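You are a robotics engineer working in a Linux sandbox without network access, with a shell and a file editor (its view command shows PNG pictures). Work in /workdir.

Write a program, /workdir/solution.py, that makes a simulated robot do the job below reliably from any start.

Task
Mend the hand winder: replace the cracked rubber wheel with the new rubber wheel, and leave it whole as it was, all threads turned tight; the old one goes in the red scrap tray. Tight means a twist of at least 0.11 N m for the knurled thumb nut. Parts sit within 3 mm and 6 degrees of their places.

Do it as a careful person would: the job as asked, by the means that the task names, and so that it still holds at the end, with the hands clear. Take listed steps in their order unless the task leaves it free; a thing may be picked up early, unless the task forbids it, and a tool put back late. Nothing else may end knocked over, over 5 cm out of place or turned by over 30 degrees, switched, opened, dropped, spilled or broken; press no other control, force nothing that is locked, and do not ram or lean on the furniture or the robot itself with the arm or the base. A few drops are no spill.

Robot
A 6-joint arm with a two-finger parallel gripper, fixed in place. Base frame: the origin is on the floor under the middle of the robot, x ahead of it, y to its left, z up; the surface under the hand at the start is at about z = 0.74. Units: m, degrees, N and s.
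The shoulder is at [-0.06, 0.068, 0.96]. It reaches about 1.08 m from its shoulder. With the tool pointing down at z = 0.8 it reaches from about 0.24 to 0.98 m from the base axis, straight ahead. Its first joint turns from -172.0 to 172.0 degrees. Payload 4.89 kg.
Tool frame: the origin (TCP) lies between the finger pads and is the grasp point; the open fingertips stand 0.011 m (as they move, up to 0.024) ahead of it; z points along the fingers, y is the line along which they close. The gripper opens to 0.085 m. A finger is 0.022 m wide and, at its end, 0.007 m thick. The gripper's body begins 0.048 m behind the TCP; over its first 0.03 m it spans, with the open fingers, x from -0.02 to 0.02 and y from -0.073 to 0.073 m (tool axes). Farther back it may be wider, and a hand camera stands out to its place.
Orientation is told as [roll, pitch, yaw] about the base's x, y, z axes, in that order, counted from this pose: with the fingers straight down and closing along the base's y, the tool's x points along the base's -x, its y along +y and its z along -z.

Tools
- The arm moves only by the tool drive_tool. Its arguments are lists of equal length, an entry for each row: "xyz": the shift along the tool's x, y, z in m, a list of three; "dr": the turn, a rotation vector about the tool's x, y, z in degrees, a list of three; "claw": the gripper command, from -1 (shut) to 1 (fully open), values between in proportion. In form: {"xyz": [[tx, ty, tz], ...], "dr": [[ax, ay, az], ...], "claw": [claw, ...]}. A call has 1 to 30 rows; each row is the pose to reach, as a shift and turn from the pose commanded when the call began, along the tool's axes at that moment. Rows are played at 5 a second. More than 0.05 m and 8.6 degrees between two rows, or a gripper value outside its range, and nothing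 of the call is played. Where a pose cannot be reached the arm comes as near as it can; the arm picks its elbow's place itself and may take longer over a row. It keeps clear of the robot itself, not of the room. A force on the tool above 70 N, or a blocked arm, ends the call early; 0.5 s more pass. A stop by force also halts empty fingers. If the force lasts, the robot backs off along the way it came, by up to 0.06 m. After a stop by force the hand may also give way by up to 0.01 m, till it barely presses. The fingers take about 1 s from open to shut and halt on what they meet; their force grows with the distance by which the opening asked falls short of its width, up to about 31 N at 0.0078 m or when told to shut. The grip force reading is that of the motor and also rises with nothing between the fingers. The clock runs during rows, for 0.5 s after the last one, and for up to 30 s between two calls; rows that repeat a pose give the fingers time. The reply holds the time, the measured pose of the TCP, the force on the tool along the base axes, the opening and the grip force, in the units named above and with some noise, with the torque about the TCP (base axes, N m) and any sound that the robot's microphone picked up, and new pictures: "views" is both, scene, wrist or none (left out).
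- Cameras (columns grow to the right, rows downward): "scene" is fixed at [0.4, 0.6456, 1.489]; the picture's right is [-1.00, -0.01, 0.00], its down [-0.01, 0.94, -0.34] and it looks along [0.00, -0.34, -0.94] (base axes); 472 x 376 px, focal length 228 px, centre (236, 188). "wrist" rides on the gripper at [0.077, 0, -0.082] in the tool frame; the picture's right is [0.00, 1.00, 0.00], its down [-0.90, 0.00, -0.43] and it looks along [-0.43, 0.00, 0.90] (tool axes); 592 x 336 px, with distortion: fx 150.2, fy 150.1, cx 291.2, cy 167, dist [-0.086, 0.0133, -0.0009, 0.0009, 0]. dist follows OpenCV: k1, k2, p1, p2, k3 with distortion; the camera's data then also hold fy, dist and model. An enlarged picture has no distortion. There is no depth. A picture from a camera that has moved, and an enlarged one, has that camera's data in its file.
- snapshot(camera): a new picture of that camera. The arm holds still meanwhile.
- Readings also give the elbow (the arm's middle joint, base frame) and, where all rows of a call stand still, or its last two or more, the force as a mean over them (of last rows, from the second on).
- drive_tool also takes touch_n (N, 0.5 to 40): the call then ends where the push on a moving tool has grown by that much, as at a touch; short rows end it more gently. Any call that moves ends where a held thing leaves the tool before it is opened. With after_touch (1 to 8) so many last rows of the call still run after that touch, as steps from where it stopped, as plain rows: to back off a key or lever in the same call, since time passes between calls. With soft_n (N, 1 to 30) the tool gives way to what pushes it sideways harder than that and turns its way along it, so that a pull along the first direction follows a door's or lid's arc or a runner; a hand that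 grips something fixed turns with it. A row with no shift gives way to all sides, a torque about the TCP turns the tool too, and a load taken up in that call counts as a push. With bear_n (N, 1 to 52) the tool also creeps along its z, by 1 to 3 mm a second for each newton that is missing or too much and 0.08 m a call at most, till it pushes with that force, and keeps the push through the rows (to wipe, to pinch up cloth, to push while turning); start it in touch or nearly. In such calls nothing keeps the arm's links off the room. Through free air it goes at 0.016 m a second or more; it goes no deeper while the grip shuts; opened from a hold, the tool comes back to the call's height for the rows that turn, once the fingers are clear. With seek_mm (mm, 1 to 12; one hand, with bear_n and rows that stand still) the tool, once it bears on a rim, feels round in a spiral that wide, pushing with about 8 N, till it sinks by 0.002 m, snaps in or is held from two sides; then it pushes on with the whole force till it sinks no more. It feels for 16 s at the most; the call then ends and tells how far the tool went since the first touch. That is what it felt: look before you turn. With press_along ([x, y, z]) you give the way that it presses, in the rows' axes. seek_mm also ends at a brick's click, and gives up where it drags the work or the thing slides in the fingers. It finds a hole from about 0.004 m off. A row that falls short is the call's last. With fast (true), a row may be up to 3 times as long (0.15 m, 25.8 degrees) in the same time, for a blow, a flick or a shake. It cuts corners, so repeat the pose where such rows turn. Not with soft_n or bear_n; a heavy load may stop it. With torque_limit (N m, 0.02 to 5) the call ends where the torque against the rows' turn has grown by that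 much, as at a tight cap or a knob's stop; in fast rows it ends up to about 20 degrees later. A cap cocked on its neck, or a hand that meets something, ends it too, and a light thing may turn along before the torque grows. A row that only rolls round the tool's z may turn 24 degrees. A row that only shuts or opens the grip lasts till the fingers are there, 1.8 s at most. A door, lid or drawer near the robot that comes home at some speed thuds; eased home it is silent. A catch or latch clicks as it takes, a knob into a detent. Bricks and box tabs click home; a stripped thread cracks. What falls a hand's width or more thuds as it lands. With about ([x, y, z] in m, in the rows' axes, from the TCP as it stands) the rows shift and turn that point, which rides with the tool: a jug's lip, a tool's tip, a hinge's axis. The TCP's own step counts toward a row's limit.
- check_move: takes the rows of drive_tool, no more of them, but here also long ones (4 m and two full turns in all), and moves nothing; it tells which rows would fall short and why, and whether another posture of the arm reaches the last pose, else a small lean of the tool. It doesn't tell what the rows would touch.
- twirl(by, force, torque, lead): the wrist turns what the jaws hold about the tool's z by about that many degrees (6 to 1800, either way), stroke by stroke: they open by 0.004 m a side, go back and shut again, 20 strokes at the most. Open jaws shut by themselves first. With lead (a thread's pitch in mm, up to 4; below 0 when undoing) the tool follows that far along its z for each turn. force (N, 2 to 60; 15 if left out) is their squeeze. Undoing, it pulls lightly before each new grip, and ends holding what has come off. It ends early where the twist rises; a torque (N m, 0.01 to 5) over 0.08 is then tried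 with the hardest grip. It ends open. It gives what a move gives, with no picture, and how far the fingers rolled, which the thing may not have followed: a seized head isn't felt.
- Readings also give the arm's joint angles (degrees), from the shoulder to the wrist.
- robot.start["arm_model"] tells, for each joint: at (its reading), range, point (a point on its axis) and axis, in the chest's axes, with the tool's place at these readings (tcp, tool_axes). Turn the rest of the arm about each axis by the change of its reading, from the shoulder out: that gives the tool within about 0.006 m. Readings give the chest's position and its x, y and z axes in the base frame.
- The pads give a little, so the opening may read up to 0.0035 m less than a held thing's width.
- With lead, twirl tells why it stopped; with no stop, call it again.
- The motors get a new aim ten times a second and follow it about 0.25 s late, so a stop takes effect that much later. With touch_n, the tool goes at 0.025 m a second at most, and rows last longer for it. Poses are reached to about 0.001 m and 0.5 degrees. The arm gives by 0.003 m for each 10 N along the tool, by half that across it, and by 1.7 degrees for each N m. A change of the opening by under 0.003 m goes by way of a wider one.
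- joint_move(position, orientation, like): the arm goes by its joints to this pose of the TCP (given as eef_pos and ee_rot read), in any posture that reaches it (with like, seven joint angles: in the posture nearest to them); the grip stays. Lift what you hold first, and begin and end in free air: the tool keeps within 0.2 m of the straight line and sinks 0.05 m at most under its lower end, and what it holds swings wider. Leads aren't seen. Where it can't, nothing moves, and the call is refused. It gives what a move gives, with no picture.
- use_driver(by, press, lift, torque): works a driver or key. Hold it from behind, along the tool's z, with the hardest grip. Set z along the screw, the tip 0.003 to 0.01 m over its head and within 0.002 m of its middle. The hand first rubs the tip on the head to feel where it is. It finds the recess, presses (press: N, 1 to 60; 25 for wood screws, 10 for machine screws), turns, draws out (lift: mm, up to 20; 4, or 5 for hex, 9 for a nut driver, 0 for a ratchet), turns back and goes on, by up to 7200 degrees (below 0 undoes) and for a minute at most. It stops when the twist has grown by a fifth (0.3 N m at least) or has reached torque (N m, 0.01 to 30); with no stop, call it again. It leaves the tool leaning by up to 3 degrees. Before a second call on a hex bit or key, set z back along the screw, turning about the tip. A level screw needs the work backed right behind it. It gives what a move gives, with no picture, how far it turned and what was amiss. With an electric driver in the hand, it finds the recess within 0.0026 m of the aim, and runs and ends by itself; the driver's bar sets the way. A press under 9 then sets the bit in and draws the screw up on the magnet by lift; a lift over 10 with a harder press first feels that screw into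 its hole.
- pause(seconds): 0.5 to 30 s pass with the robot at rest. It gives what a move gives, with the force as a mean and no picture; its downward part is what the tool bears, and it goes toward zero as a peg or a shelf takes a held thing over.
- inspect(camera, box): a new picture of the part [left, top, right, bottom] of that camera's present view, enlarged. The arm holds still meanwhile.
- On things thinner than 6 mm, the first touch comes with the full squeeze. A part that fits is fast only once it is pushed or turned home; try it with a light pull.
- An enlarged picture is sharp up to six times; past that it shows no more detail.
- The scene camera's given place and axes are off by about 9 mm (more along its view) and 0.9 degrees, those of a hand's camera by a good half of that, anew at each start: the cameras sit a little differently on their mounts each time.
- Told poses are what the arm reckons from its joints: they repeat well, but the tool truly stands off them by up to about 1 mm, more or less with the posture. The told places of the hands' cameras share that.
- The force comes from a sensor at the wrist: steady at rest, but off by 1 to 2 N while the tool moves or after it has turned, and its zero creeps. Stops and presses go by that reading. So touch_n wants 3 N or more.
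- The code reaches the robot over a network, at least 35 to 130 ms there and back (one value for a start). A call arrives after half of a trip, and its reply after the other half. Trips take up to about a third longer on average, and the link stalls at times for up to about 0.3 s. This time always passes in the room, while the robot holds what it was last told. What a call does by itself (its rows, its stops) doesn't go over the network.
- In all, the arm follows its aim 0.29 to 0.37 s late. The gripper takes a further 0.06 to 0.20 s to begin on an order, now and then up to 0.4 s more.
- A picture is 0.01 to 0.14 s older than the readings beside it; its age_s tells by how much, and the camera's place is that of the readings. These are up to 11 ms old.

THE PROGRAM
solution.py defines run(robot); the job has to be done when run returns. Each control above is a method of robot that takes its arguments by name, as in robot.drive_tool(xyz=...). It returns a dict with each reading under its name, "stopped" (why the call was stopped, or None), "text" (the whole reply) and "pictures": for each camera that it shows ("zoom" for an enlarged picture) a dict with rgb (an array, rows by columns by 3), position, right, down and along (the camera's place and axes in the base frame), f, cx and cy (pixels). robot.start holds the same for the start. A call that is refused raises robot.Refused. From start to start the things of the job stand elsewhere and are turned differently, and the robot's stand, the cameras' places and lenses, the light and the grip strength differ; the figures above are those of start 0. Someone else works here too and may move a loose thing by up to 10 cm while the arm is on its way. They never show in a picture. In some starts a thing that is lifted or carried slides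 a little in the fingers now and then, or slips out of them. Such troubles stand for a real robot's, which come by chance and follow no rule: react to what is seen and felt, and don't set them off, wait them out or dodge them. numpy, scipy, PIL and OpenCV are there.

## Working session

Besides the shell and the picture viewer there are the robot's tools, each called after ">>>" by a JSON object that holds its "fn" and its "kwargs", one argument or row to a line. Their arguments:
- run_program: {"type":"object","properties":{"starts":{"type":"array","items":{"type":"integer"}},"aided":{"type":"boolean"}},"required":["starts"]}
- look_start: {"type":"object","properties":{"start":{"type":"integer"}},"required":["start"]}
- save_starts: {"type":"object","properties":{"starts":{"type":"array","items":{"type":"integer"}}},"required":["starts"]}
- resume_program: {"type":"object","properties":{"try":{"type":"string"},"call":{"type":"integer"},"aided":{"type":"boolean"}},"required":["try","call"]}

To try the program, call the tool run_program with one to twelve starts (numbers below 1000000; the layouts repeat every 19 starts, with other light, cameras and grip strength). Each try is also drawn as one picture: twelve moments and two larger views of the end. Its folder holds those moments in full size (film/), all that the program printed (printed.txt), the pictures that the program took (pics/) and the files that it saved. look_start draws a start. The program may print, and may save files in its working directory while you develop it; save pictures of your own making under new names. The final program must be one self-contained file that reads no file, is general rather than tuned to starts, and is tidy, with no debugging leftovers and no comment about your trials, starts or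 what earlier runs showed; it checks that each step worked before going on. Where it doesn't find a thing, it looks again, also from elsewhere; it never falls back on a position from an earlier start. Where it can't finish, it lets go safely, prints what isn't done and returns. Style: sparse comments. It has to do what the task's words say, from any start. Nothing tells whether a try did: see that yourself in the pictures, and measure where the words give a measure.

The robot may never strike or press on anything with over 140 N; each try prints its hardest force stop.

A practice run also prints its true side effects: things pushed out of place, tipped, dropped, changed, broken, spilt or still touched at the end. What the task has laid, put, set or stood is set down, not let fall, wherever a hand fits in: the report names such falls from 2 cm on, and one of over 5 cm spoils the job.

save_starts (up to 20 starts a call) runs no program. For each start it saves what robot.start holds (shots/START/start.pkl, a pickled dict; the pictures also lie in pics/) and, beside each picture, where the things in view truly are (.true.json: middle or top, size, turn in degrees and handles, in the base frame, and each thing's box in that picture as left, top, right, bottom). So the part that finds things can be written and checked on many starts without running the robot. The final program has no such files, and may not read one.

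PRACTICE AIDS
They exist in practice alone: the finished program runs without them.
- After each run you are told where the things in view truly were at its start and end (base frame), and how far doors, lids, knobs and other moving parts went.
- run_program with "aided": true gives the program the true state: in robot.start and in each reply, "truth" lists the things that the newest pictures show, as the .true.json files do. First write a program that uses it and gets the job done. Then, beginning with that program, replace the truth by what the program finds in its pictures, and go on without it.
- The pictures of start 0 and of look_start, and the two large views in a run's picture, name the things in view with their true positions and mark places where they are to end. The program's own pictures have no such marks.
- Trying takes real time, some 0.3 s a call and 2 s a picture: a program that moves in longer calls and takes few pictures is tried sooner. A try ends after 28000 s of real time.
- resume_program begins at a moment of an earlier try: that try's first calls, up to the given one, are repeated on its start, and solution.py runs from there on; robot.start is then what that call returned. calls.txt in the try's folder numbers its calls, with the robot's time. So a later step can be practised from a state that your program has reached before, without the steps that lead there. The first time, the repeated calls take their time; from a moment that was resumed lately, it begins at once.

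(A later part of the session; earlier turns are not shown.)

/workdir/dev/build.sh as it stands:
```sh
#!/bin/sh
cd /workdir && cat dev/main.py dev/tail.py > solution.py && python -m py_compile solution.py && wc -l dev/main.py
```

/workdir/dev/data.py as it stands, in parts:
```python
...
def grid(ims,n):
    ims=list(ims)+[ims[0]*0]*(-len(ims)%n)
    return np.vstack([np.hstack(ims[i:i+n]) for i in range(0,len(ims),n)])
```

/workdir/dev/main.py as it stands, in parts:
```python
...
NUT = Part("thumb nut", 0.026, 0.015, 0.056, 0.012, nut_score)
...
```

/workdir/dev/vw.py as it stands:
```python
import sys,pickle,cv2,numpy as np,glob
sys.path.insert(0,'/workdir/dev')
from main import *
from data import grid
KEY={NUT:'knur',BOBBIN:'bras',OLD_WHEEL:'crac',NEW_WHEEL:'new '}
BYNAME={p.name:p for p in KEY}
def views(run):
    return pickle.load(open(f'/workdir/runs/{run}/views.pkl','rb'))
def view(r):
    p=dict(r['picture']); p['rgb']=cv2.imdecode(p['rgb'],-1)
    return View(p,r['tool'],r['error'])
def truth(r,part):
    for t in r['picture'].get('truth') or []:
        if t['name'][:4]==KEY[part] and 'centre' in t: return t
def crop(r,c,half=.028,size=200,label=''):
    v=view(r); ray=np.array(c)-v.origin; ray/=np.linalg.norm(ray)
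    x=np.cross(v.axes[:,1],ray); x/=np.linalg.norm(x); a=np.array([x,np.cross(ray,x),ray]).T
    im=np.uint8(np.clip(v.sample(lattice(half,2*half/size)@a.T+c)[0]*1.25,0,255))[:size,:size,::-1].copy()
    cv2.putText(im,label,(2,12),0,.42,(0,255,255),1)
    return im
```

>>> {"fn": "run_program", "kwargs": {
  "starts": [69,137,138,139,140,141,142,143],
  "aided": true
}}

```text
start 69: the program ran to its end; ended at 786 s after 439 calls; force stops 0; side effects: none; picture: runs/030_start69/film.png
truly, at the start (base frame, m): new rubber wheel middle [0.629, 0.114, 0.746], turned 91.0 degrees; knurled thumb nut middle [0.767, -0.184, 0.788], turned -90.0 degrees; red scrap tray top [0.654, -0.198, 0.744], turned -170.0 degrees; green pattern dial middle [0.685, 0.138, 0.896], turned to -60.0 degrees (shut -60.0, open 60.0); red scrap tray middle [0.654, -0.198, 0.752], turned 10.0 degrees; blue spares tray middle [0.632, -0.018, 0.748], turned -90.0 degrees; winder crank middle [0.767, -0.116, 0.764], turned to 0.0 degrees (shut 0.0, open 360.0); winder reel middle [0.781, -0.249, 0.779], turned 90.0 degrees
truly, at the end (base frame, m): new rubber wheel middle [0.767, -0.184, 0.763], turned 139.0 degrees; brass bobbin middle [0.767, -0.184, 0.775], turned -90.0 degrees; knurled thumb nut middle [0.708, -0.249, 0.747], turned 39.0 degrees; cracked rubber wheel middle [0.658, -0.196, 0.75], turned -87.0 degrees; red scrap tray top [0.654, -0.195, 0.744], turned -167.0 degrees; winder reel middle [0.781, -0.249, 0.779], turned 90.0 degrees; red scrap tray middle [0.654, -0.195, 0.752], turned 13.0 degrees; winder crank middle [0.767, -0.116, 0.764], turned to 0.0 degrees (shut 0.0, open 360.0); winder leaflet middle [0.946, -0.163, 0.873],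 turned -87.0 degrees; blue spares tray middle [0.632, -0.018, 0.748], turned -90.0 degrees; green pattern dial middle [0.685, 0.138, 0.896], turned to -60.0 degrees (shut -60.0, open 60.0)
truly, parts that move: green pattern dial turns from -60 (shut) to 60 (open) degrees: -60 at the start, -60 to -60 on the way, -60 at the end; winder crank turns from 0 (shut) to 360 (open) degrees: 0 at the start, 0 to 0 on the way, 0 at the end; cream lifter lever turns from 0 (shut) to 55 (open) degrees: 0 at the start, 0 to 0 on the way, 0 at the end; red trip lever slides from 0 (shut) to 36 (open) mm: 0 at the start, 0 to 0 on the way, 0 at the end
Trying again: the thumb nut left the fingers.
Trying again: the cracked wheel left the fingers.
Trying again: the cracked wheel left the fingers.
Trying again: the thumb nut left the fingers.
Trying again: the fingers met something over the thumb nut.
Trying again: the fingers met something over the thumb nut.
Trying again: the fingers missed the thumb nut.
Trying again: the fingers met something over the thumb nut.
Trying again: the fingers met something over the thumb nut.
Trying again: the fingers met something over the thumb nut.
Trying again: the fingers missed the thumb nut.
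Trying again: the fingers missed the thumb nut.
Trying again: the fingers missed the thumb nut.
Stopped: it failed too often. Not done: turn the thumb nut tight, check the scrap tray.

start 137: the program ran to its end; ended at 987 s after 672 calls; force stops 0; side effects: none; picture: runs/030_start137/film.png
truly, at the start (base frame, m): new rubber wheel middle [0.459, 0.42, 0.746], turned -160.0 degrees; brass bobbin middle [0.534, 0.617, 0.775], turned 0.0 degrees; knurled thumb nut middle [0.534, 0.617, 0.788], turned 0.0 degrees; cracked rubber wheel middle [0.534, 0.617, 0.763], turned 0.0 degrees; red scrap tray top [0.664, 0.482, 0.744], turned 180.0 degrees; red scrap tray middle [0.664, 0.482, 0.752], turned 0.0 degrees
truly, at the end (base frame, m): knurled thumb nut middle [0.534, 0.617, 0.788], turned 104.0 degrees; cracked rubber wheel middle [0.668, 0.482, 0.75], turned -33.0 degrees; red scrap tray top [0.664, 0.482, 0.744], turned 180.0 degrees; green pattern dial middle [0.213, 0.535, 0.896], turned to -60.0 degrees (shut -60.0, open 60.0); winder crank middle [0.466, 0.617, 0.764], turned to 0.0 degrees (shut 0.0, open 360.0); winder reel middle [0.6, 0.631, 0.779], turned 180.0 degrees; winder leaflet middle [0.515, 0.767, 0.873], turned 0.0 degrees; blue spares tray middle [0.369, 0.482, 0.748], turned 0.0 degrees; red scrap tray middle [0.664, 0.482, 0.752], turned 0.0 degrees; cream lifter lever middle [0.088, 0.576, 0.893], turned to 0.0 degrees (shut 0.0, open 55.0)
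truly, parts that move: green pattern dial turns from -60 (shut) to 60 (open) degrees: -60 at the start, -60 to -60 on the way, -60 at the end; winder crank turns from 0 (shut) to 360 (open) degrees: 0 at the start, 0 to 0 on the way, 0 at the end; cream lifter lever turns from 0 (shut) to 55 (open) degrees: 0 at the start, 0 to 0 on the way, 0 at the end
Trying again: the thumb nut left the fingers.
Trying again: the thumb nut left the fingers.
Trying again: the cracked wheel left the fingers.
Trying again: the cracked wheel left the fingers.
Trying again: the new wheel left the fingers.
Trying again: the thumb nut left the fingers.
The winder is mended.

start 138: the program ran to its end; ended at 924 s after 530 calls; force stops 0; side effects: none; picture: runs/030_start138/film.png
truly, at the start (base frame, m): new rubber wheel middle [0.292, 0.522, 0.75], turned 115.0 degrees; brass bobbin middle [0.484, 0.617, 0.775], turned 0.0 degrees; knurled thumb nut middle [0.484, 0.617, 0.788], turned 0.0 degrees; cracked rubber wheel middle [0.484, 0.617, 0.763], turned 0.0 degrees; red scrap tray top [0.465, 0.48, 0.744], turned -126.0 degrees
truly, at the end (base frame, m): new rubber wheel middle [0.484, 0.617, 0.763], turned -20.0 degrees; brass bobbin middle [0.484, 0.617, 0.775], turned 0.0 degrees; knurled thumb nut middle [0.484, 0.617, 0.788], turned 73.0 degrees; cracked rubber wheel middle [0.468, 0.482, 0.75], turned -27.0 degrees; red scrap tray top [0.465, 0.479, 0.744], turned -126.0 degrees; green pattern dial middle [0.163, 0.535, 0.896], turned to -60.0 degrees (shut -60.0, open 60.0); winder crank middle [0.416, 0.617, 0.764], turned to 0.2 degrees (shut 0.0, open 360.0); winder reel middle [0.55, 0.631, 0.779], turned -180.0 degrees;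 red scrap tray middle [0.465, 0.479, 0.752], turned 54.0 degrees; winder leaflet middle [0.441, 0.788, 0.873], turned -7.0 degrees; blue spares tray middle [0.268, 0.509, 0.748], turned 8.0 degrees; cream lifter lever middle [0.038, 0.576, 0.893], turned to 0.0 degrees (shut 0.0, open 55.0)
truly, parts that move: green pattern dial turns from -60 (shut) to 60 (open) degrees: -60 at the start, -60 to -60 on the way, -60 at the end; winder crank turns from 0 (shut) to 360 (open) degrees: 0 at the start, 0 to 0.2 on the way, 0.2 at the end; cream lifter lever turns from 0 (shut) to 55 (open) degrees: 0 at the start, 0 to 0 on the way, 0 at the end
Trying again: the thumb nut left the fingers.
Trying again: the new wheel left the fingers.
Trying again: the fingers met something over the new wheel.
Trying again: the hand was stopped on its way.
Trying again: the new wheel left the fingers.
Trying again: the fingers missed the thumb nut.
Trying again: the thumb nut left the fingers.
Trying again: the thumb nut left the fingers.
Trying again: the fingers missed the thumb nut.
Trying again: the thumb nut left the fingers.
The winder is mended.

start 139: the program ran to its end; ended at 685 s after 390 calls; force stops 0; side effects: none; picture: runs/030_start139/film.png
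truly, at the start (base frame, m): new rubber wheel middle [0.28, 0.614, 0.748], turned -86.0 degrees; knurled thumb nut middle [0.434, 0.617, 0.788], turned 0.0 degrees; red scrap tray top [0.445, 0.491, 0.744], turned -122.0 degrees; green pattern dial middle [0.113, 0.535, 0.896], turned to -60.0 degrees (shut -60.0, open 60.0); cream lifter lever middle [-0.012, 0.576, 0.893], turned to 0.0 degrees (shut 0.0, open 55.0); blue spares tray middle [0.269, 0.482, 0.748], turned 0.0 degrees; winder crank middle [0.366, 0.617, 0.764], turned to 0.0 degrees (shut 0.0, open 360.0); red scrap tray middle [0.445, 0.491, 0.752], turned 58.0 degrees; winder reel middle [0.5, 0.631, 0.779], turned -180.0 degrees; winder leaflet middle [0.383, 0.793, 0.873], turned -4.0 degrees
truly, at the end (base frame, m): knurled thumb nut middle [0.434, 0.617, 0.788], turned 147.0 degrees; cracked rubber wheel middle [0.444, 0.492, 0.75], turned -3.0 degrees; red scrap tray top [0.445, 0.491, 0.744], turned -121.0 degrees; green pattern dial middle [0.113, 0.535, 0.896], turned to -60.0 degrees (shut -60.0, open 60.0); winder crank middle [0.366, 0.617, 0.764], turned to -0.3 degrees (shut 0.0, open 360.0); winder reel middle [0.5, 0.631, 0.779], turned -180.0 degrees; red scrap tray middle [0.445, 0.491, 0.752], turned 59.0 degrees; blue spares tray middle [0.269, 0.482, 0.748], turned 0.0 degrees; winder leaflet middle [0.383, 0.793, 0.873], turned -4.0 degrees; cream lifter lever middle [-0.012, 0.576, 0.893], turned to 0.0 degrees (shut 0.0, open 55.0)
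truly, parts that move: green pattern dial turns from -60 (shut) to 60 (open) degrees: -60 at the start, -60 to -60 on the way, -60 at the end; cream lifter lever turns from 0 (shut) to 55 (open) degrees: 0 at the start, 0 to 0 on the way, 0 at the end; winder crank turns from 0 (shut) to 360 (open) degrees: 0 at the start, -0.3 to 0 on the way, -0.3 at the end
Trying again: the thumb nut left the fingers.
Trying again: the thumb nut left the fingers.
Trying again: the new wheel left the fingers.
Trying again: the thumb nut left the fingers.
Trying again: the thumb nut left the fingers.
The winder is mended.

start 140: the program ran to its end; ended at 572 s after 325 calls; force stops 0; side effects: none; picture: runs/030_start140/film.png
truly, at the start (base frame, m): new rubber wheel middle [0.531, 0.499, 0.746], turned 31.0 degrees; brass bobbin middle [0.534, 0.667, 0.775], turned 0.0 degrees; knurled thumb nut middle [0.534, 0.667, 0.788], turned 0.0 degrees; cracked rubber wheel middle [0.534, 0.667, 0.763], turned 0.0 degrees; red scrap tray top [0.664, 0.532, 0.744], turned 180.0 degrees; green pattern dial middle [0.213, 0.585, 0.896], turned to -60.0 degrees (shut -60.0, open 60.0); blue spares tray middle [0.369, 0.532, 0.748], turned 0.0 degrees; cream lifter lever middle [0.088, 0.626, 0.893], turned to 0.0 degrees (shut 0.0, open 55.0); winder crank middle [0.466, 0.667, 0.764], turned to 0.0 degrees (shut 0.0, open 360.0)
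truly, at the end (base frame, m): new rubber wheel middle [0.534, 0.667, 0.763], turned 111.0 degrees; brass bobbin middle [0.534, 0.667, 0.775], turned 0.0 degrees; knurled thumb nut middle [0.534, 0.667, 0.788], turned 101.0 degrees; cracked rubber wheel middle [0.665, 0.532, 0.75], turned -80.0 degrees; red scrap tray top [0.664, 0.532, 0.744], turned 180.0 degrees; green pattern dial middle [0.213, 0.585, 0.896], turned to -60.0 degrees (shut -60.0, open 60.0); winder crank middle [0.466, 0.667, 0.764], turned to 0.0 degrees (shut 0.0, open 360.0); winder reel middle [0.6, 0.681, 0.779], turned 180.0 degrees; blue spares tray middle [0.369, 0.532, 0.748], turned 0.0 degrees; winder leaflet middle [0.563, 0.847, 0.873], turned 3.0 degrees; red scrap tray middle [0.664, 0.532, 0.752], turned 0.0 degrees; cream lifter lever middle [0.088, 0.626, 0.893], turned to 0.0 degrees (shut 0.0, open 55.0)
truly, parts that move: green pattern dial turns from -60 (shut) to 60 (open) degrees: -60 at the start, -60 to -60 on the way, -60 at the end; cream lifter lever turns from 0 (shut) to 55 (open) degrees: 0 at the start, 0 to 0 on the way, 0 at the end; winder crank turns from 0 (shut) to 360 (open) degrees: 0 at the start, 0 to 0 on the way, 0 at the end; spare machine foot holder slides from 0 (shut) to 9 (open) mm: 0 at the start, 0 to 0 on the way, 0 at the end
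Trying again: the thumb nut left the fingers.
Trying again: the thumb nut left the fingers.
The winder is mended.

start 141: the program ran to its end; ended at 687 s after 429 calls; force stops 0; side effects: none; picture: runs/030_start141/film.png
truly, at the start (base frame, m): new rubber wheel middle [0.103, 0.678, 0.746], turned 140.0 degrees; red scrap tray top [0.414, 0.532, 0.744], turned 180.0 degrees; green pattern dial middle [-0.037, 0.585, 0.896], turned to -60.0 degrees (shut -60.0, open 60.0); cream lifter lever middle [-0.162, 0.626, 0.893], turned to 0.0 degrees (shut 0.0, open 55.0); blue spares tray middle [0.119, 0.532, 0.748], turned 0.0 degrees; winder crank middle [0.216, 0.667, 0.764], turned to 0.0 degrees (shut 0.0, open 360.0); winder reel middle [0.35, 0.681, 0.779], turned -180.0 degrees
truly, at the end (base frame, m): knurled thumb nut middle [0.284, 0.667, 0.789], turned -167.0 degrees; cracked rubber wheel middle [0.38, 0.556, 0.75], turned 26.0 degrees; red scrap tray top [0.413, 0.532, 0.744], turned -180.0 degrees; winder crank middle [0.216, 0.667, 0.764], turned to 0.0 degrees (shut 0.0, open 360.0); winder reel middle [0.35, 0.681, 0.779], turned -180.0 degrees; green pattern dial middle [-0.037, 0.585, 0.896], turned to -60.0 degrees (shut -60.0, open 60.0); blue spares tray middle [0.119, 0.532, 0.748], turned 0.0 degrees; red scrap tray middle [0.413, 0.532, 0.752], turned 0.0 degrees; winder leaflet middle [0.231, 0.872, 0.873], turned 0.0 degrees
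truly, parts that move: green pattern dial turns from -60 (shut) to 60 (open) degrees: -60 at the start, -60 to -60 on the way, -60 at the end; cream lifter lever turns from 0 (shut) to 55 (open) degrees: 0 at the start, 0 to 0 on the way, 0 at the end; winder crank turns from 0 (shut) to 360 (open) degrees: 0 at the start, 0 to 0 on the way, 0 at the end
Trying again: the thumb nut left the fingers.
Trying again: the cracked wheel left the fingers.
Trying again: the fingers met something over the cracked wheel.
Trying again: the fingers met something over the cracked wheel.
Trying again: the fingers missed the new wheel.
Trying again: the thumb nut left the fingers.
Trying again: the thumb nut left the fingers.
Trying again: the thumb nut left the fingers.
The winder is mended.

start 142: the program ran to its end; ended at 625 s after 365 calls; force stops 0; side effects: none; picture: runs/030_start142/film.png
truly, at the start (base frame, m): new rubber wheel middle [0.496, 0.521, 0.746], turned 162.0 degrees; knurled thumb nut middle [0.484, 0.717, 0.788], turned 0.0 degrees; red scrap tray top [0.614, 0.582, 0.744], turned 180.0 degrees; green pattern dial middle [0.163, 0.635, 0.896], turned to -60.0 degrees (shut -60.0, open 60.0); cream lifter lever middle [0.038, 0.676, 0.893], turned to 0.0 degrees (shut 0.0, open 55.0); blue spares tray middle [0.319, 0.582, 0.748], turned 0.0 degrees; winder crank middle [0.416, 0.717, 0.764], turned to 0.0 degrees (shut 0.0, open 360.0)
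truly, at the end (base frame, m): knurled thumb nut middle [0.484, 0.717, 0.788], turned 98.0 degrees; cracked rubber wheel middle [0.616, 0.583, 0.75], turned 77.0 degrees; red scrap tray top [0.614, 0.582, 0.744], turned 180.0 degrees; green pattern dial middle [0.163, 0.635, 0.896], turned to -60.0 degrees (shut -60.0, open 60.0); winder crank middle [0.416, 0.717, 0.764], turned to 0.0 degrees (shut 0.0, open 360.0); winder reel middle [0.55, 0.731, 0.779], turned 180.0 degrees; winder leaflet middle [0.426, 0.883, 0.873], turned -5.0 degrees; blue spares tray middle [0.319, 0.582, 0.748], turned 0.0 degrees; red scrap tray middle [0.614, 0.582, 0.752], turned 0.0 degrees; cream lifter lever middle [0.038, 0.676, 0.893], turned to 0.0 degrees (shut 0.0, open 55.0)
truly, parts that move: green pattern dial turns from -60 (shut) to 60 (open) degrees: -60 at the start, -60 to -60 on the way, -60 at the end; cream lifter lever turns from 0 (shut) to 55 (open) degrees: 0 at the start, 0 to 0 on the way, 0 at the end; winder crank turns from 0 (shut) to 360 (open) degrees: 0 at the start, 0 to 0 on the way, 0 at the end
Trying again: the thumb nut left the fingers.
Trying again: the bobbin left the fingers.
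Trying again: the bobbin left the fingers.
Trying again: the new wheel left the fingers.
Trying again: the new wheel left the fingers.
Trying again: the bobbin left the fingers.
The winder is mended.

start 143: the program ran to its end; ended at 731 s after 438 calls; force stops 0; side effects: none; picture: runs/030_start143/film.png
truly, at the start (base frame, m): new rubber wheel middle [0.3, 0.563, 0.746], turned -149.0 degrees; knurled thumb nut middle [0.434, 0.617, 0.788], turned 0.0 degrees; red scrap tray top [0.564, 0.482, 0.744], turned 180.0 degrees; cream lifter lever middle [-0.012, 0.576, 0.893], turned to 0.0 degrees (shut 0.0, open 55.0); red trip lever middle [-0.106, 0.633, 0.872], slid to 0.0 (shut 0.0, open 0.036); green pattern dial middle [0.113, 0.535, 0.896], turned to -60.0 degrees (shut -60.0, open 60.0); blue spares tray middle [0.269, 0.482, 0.748], turned 0.0 degrees
truly, at the end (base frame, m): knurled thumb nut middle [0.434, 0.617, 0.789], turned -10.0 degrees; cracked rubber wheel middle [0.57, 0.481, 0.75], turned 167.0 degrees; red scrap tray top [0.571, 0.481, 0.744], turned 178.0 degrees; green pattern dial middle [0.113, 0.535, 0.896], turned to -60.0 degrees (shut -60.0, open 60.0); winder crank middle [0.366, 0.617, 0.764], turned to 0.0 degrees (shut 0.0, open 360.0); winder reel middle [0.5, 0.631, 0.779], turned 180.0 degrees; blue spares tray middle [0.269, 0.482, 0.748], turned 0.0 degrees; winder leaflet middle [0.444, 0.805, 0.873], turned -6.0 degrees; red scrap tray middle [0.571, 0.481, 0.752], turned -2.0 degrees; cream lifter lever middle [-0.012, 0.576, 0.893], turned to 0.0 degrees (shut 0.0, open 55.0)
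truly, parts that move: cream lifter lever turns from 0 (shut) to 55 (open) degrees: 0 at the start, 0 to 0 on the way, 0 at the end; red trip lever slides from 0 (shut) to 36 (open) mm: 0 at the start, 0 to 0 on the way, 0 at the end; green pattern dial turns from -60 (shut) to 60 (open) degrees: -60 at the start, -60 to -60 on the way, -60 at the end; winder crank turns from 0 (shut) to 360 (open) degrees: 0 at the start, 0 to 0 on the way, 0 at the end
Trying again: the thumb nut left the fingers.
Trying again: the bobbin left the fingers.
Trying again: the cracked wheel left the fingers.
Trying again: the new wheel left the fingers.
Trying again: the thumb nut left the fingers.
Trying again: the thumb nut left the fingers.
The winder is mended.
```

```bash
cd /workdir; awk '/DROP/{n++} n>=4' runs/030_start69/log.txt | grep -v "fit_tray\|^fresh\|> look\|> find\|> survey\|> change\|> fly\|> hover\|> grasp" | grep "truth\|grasp_for\|! pick\|touch_n': [45]" | sed 's/0\././g; s/, /,/g' | cut -c1-130 | head -40; cat > /tmp/a.py <<'EOF'
import sys; sys.path.insert(0,'/workdir/dev')
from vw import *
V=views('030_start69'); t=[]
for k,r in V.items():
    q=truth(r,NUT)
    if q and k>280 and r['what']=='thumb nut' and r['tcp'][2]<.9 and not r['held']:
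        t.append(crop(r,q['centre'],.06,300,f"{k} {q['centre']} {q['tilt']}"))
cv2.imwrite('/workdir/v/a.png',grid(t[:4],4))
EOF
python3 /tmp/a.py
```

```text
      truth knurled thumb nut [.712,-.258,.75] tilt 30 yaw 7.0
= grasp_for(thumb nut,[.7098,-.2599,.755],(0,14,-14)) -> (-25.8,0,.033)
   #271 t500 n18 [.7102,-.26,.7812] [.1,.0,-25.8] F [.0,.1,1.3] Tz .0 w .0337 {'touch_n': 5} stopped in row 17: the force on the t
      truth cracked rubber wheel [.658,-.2,.75] tilt 0 yaw -89.0
! pick_up(thumb nut) Retry('the fingers met something over the thumb nut')
      truth cracked rubber wheel [.658,-.199,.75] tilt 0 yaw -88.0
      truth red scrap tray [.654,-.197,.752] tilt 0 yaw 11.0
= grasp_for(thumb nut,[.7099,-.26,.755],(0,14,-14)) -> (-13.8,14,.033)
   #285 t523 n19 [.7151,-.2614,.7795] [.1,13.8,-14.1] F [.6,.1,1.1] Tz .03 w .0328 {'touch_n': 5} stopped in row 18: the force on 
! pick_up(thumb nut) Retry('the fingers met something over the thumb nut')
= grasp_for(thumb nut,[.71,-.2604,.755],(0,14,-14)) -> (-175.8,0,.033)
= grasp_for(thumb nut,[.7084,-.2603,.755],(0,14,-14),-7.21) -> (22.13,0,.033)
   #313 t572 n12 [.709,-.2603,.8058] [-.2,.1,22.1] F [.7,.3,-.4] Tz -.01 w .0328 {'touch_n': 4}   
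   #314 t574 n11 [.709,-.2604,.7813] [-.1,.1,22.2] F [-.4,.0,.6] Tz -.01 w .0328 {'touch_n': 4} stopped in row 9: the force on the
      truth knurled thumb nut [.708,-.249,.747] tilt 0 yaw 39.0
! pick_up(thumb nut) Retry('the fingers missed the thumb nut')
      truth cracked rubber wheel [.657,-.198,.75] tilt 0 yaw -88.0
      truth red scrap tray [.654,-.196,.752] tilt 0 yaw 12.0
= grasp_for(thumb nut,[.7077,-.2498,.755],(0,14,-14)) -> (-34.09,0,.033)
   #329 t598 n19 [.7077,-.2496,.7872] [.1,.0,-33.8] F [.4,-.4,.7] Tz .0 w .0337 {'touch_n': 5} stopped in row 16: the force on the
! pick_up(thumb nut) Retry('the fingers met something over the thumb nut')
= grasp_for(thumb nut,[.7078,-.2497,.755],(0,14,-14)) -> (-34.08,14,.033)
   #343 t622 n19 [.7148,-.254,.791] [-.1,14.0,-34.4] F [.2,.2,-.4] Tz .0 w .0328 {'touch_n': 5} stopped in row 15: the force on th
! pick_up(thumb nut) Retry('the fingers met something over the thumb nut')
= grasp_for(thumb nut,[.7077,-.2497,.755],(0,14,-14)) -> (-4.08,0,.033)
   #357 t645 n18 [.7076,-.2496,.7872] [.2,.1,-39.8] F [-.1,-.3,1.0] Tz .0 w .0328 {'touch_n': 5} stopped in row 15: the force on t
      truth cracked rubber wheel [.658,-.198,.75] tilt 0 yaw -87.0
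! pick_up(thumb nut) Retry('the fingers met something over the thumb nut')
= grasp_for(thumb nut,[.7077,-.2498,.755],(0,14,-14)) -> (-46.1,-14,.033)
= grasp_for(thumb nut,[.7076,-.2496,.755],(0,14,-14),None) -> (-46.08,-14,.033)
   #381 t687 n12 [.699,-.241,.8059] [-.1,-14.0,-45.9] F [.8,-.2,-.1] Tz -.01 w .0331 {'touch_n': 4}   
   #382 t688 n11 [.7025,-.2444,.7892] [.0,-14.0,-45.9] F [-.3,.2,1.1] Tz .01 w .0331 {'touch_n': 4} stopped in row 7: the force on
! pick_up(thumb nut) Retry('the fingers missed the thumb nut')
      truth cracked rubber wheel [.658,-.196,.75] tilt 0 yaw -87.0
      truth red scrap tray [.654,-.195,.752] tilt 0 yaw 13.0
= grasp_for(thumb nut,[.708,-.2495,.755],(0,14,-14)) -> (-34.06,14,.033)
= grasp_for(thumb nut,[.7076,-.2497,.755],(0,14,-14),None) -> (-34.08,14,.033)
   #409 t735 n12 [.7177,-.2566,.8055] [.1,14.1,-33.9] F [-.1,.0,.1] Tz .01 w .0331 {'touch_n': 4}   
   #410 t736 n11 [.7146,-.2548,.7908] [.1,14.1,-33.9] F [-.5,.0,-.5] Tz -.02 w .0331 {'touch_n': 4} stopped in row 6: the force on
! pick_up(thumb nut) Retry('the fingers missed the thumb nut')
```

View /workdir/v/a.png

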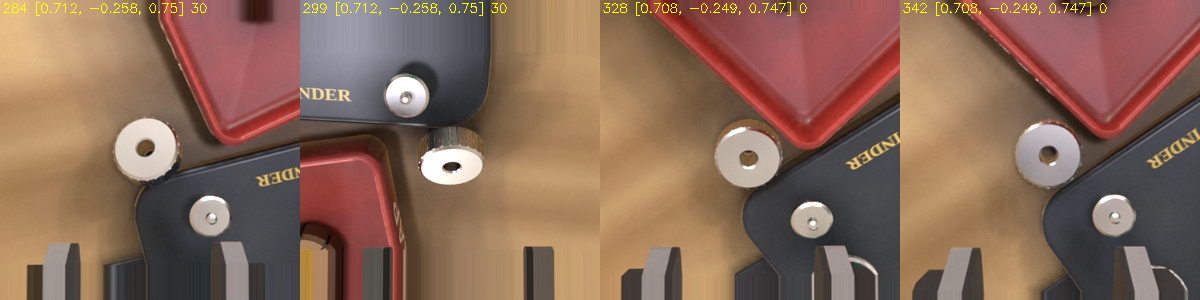

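```bash
cd /workdir; sed -i 's/^_DROP = .*/_DROP = 0/' dev/tail.py; sh dev/build.sh; cp dev/main.py dev/main_030.py; python3 -m pyflakes dev/main.py 2>&1 | head
```

```text
1228 dev/main.py
python3.13: No module named pyflakes
```

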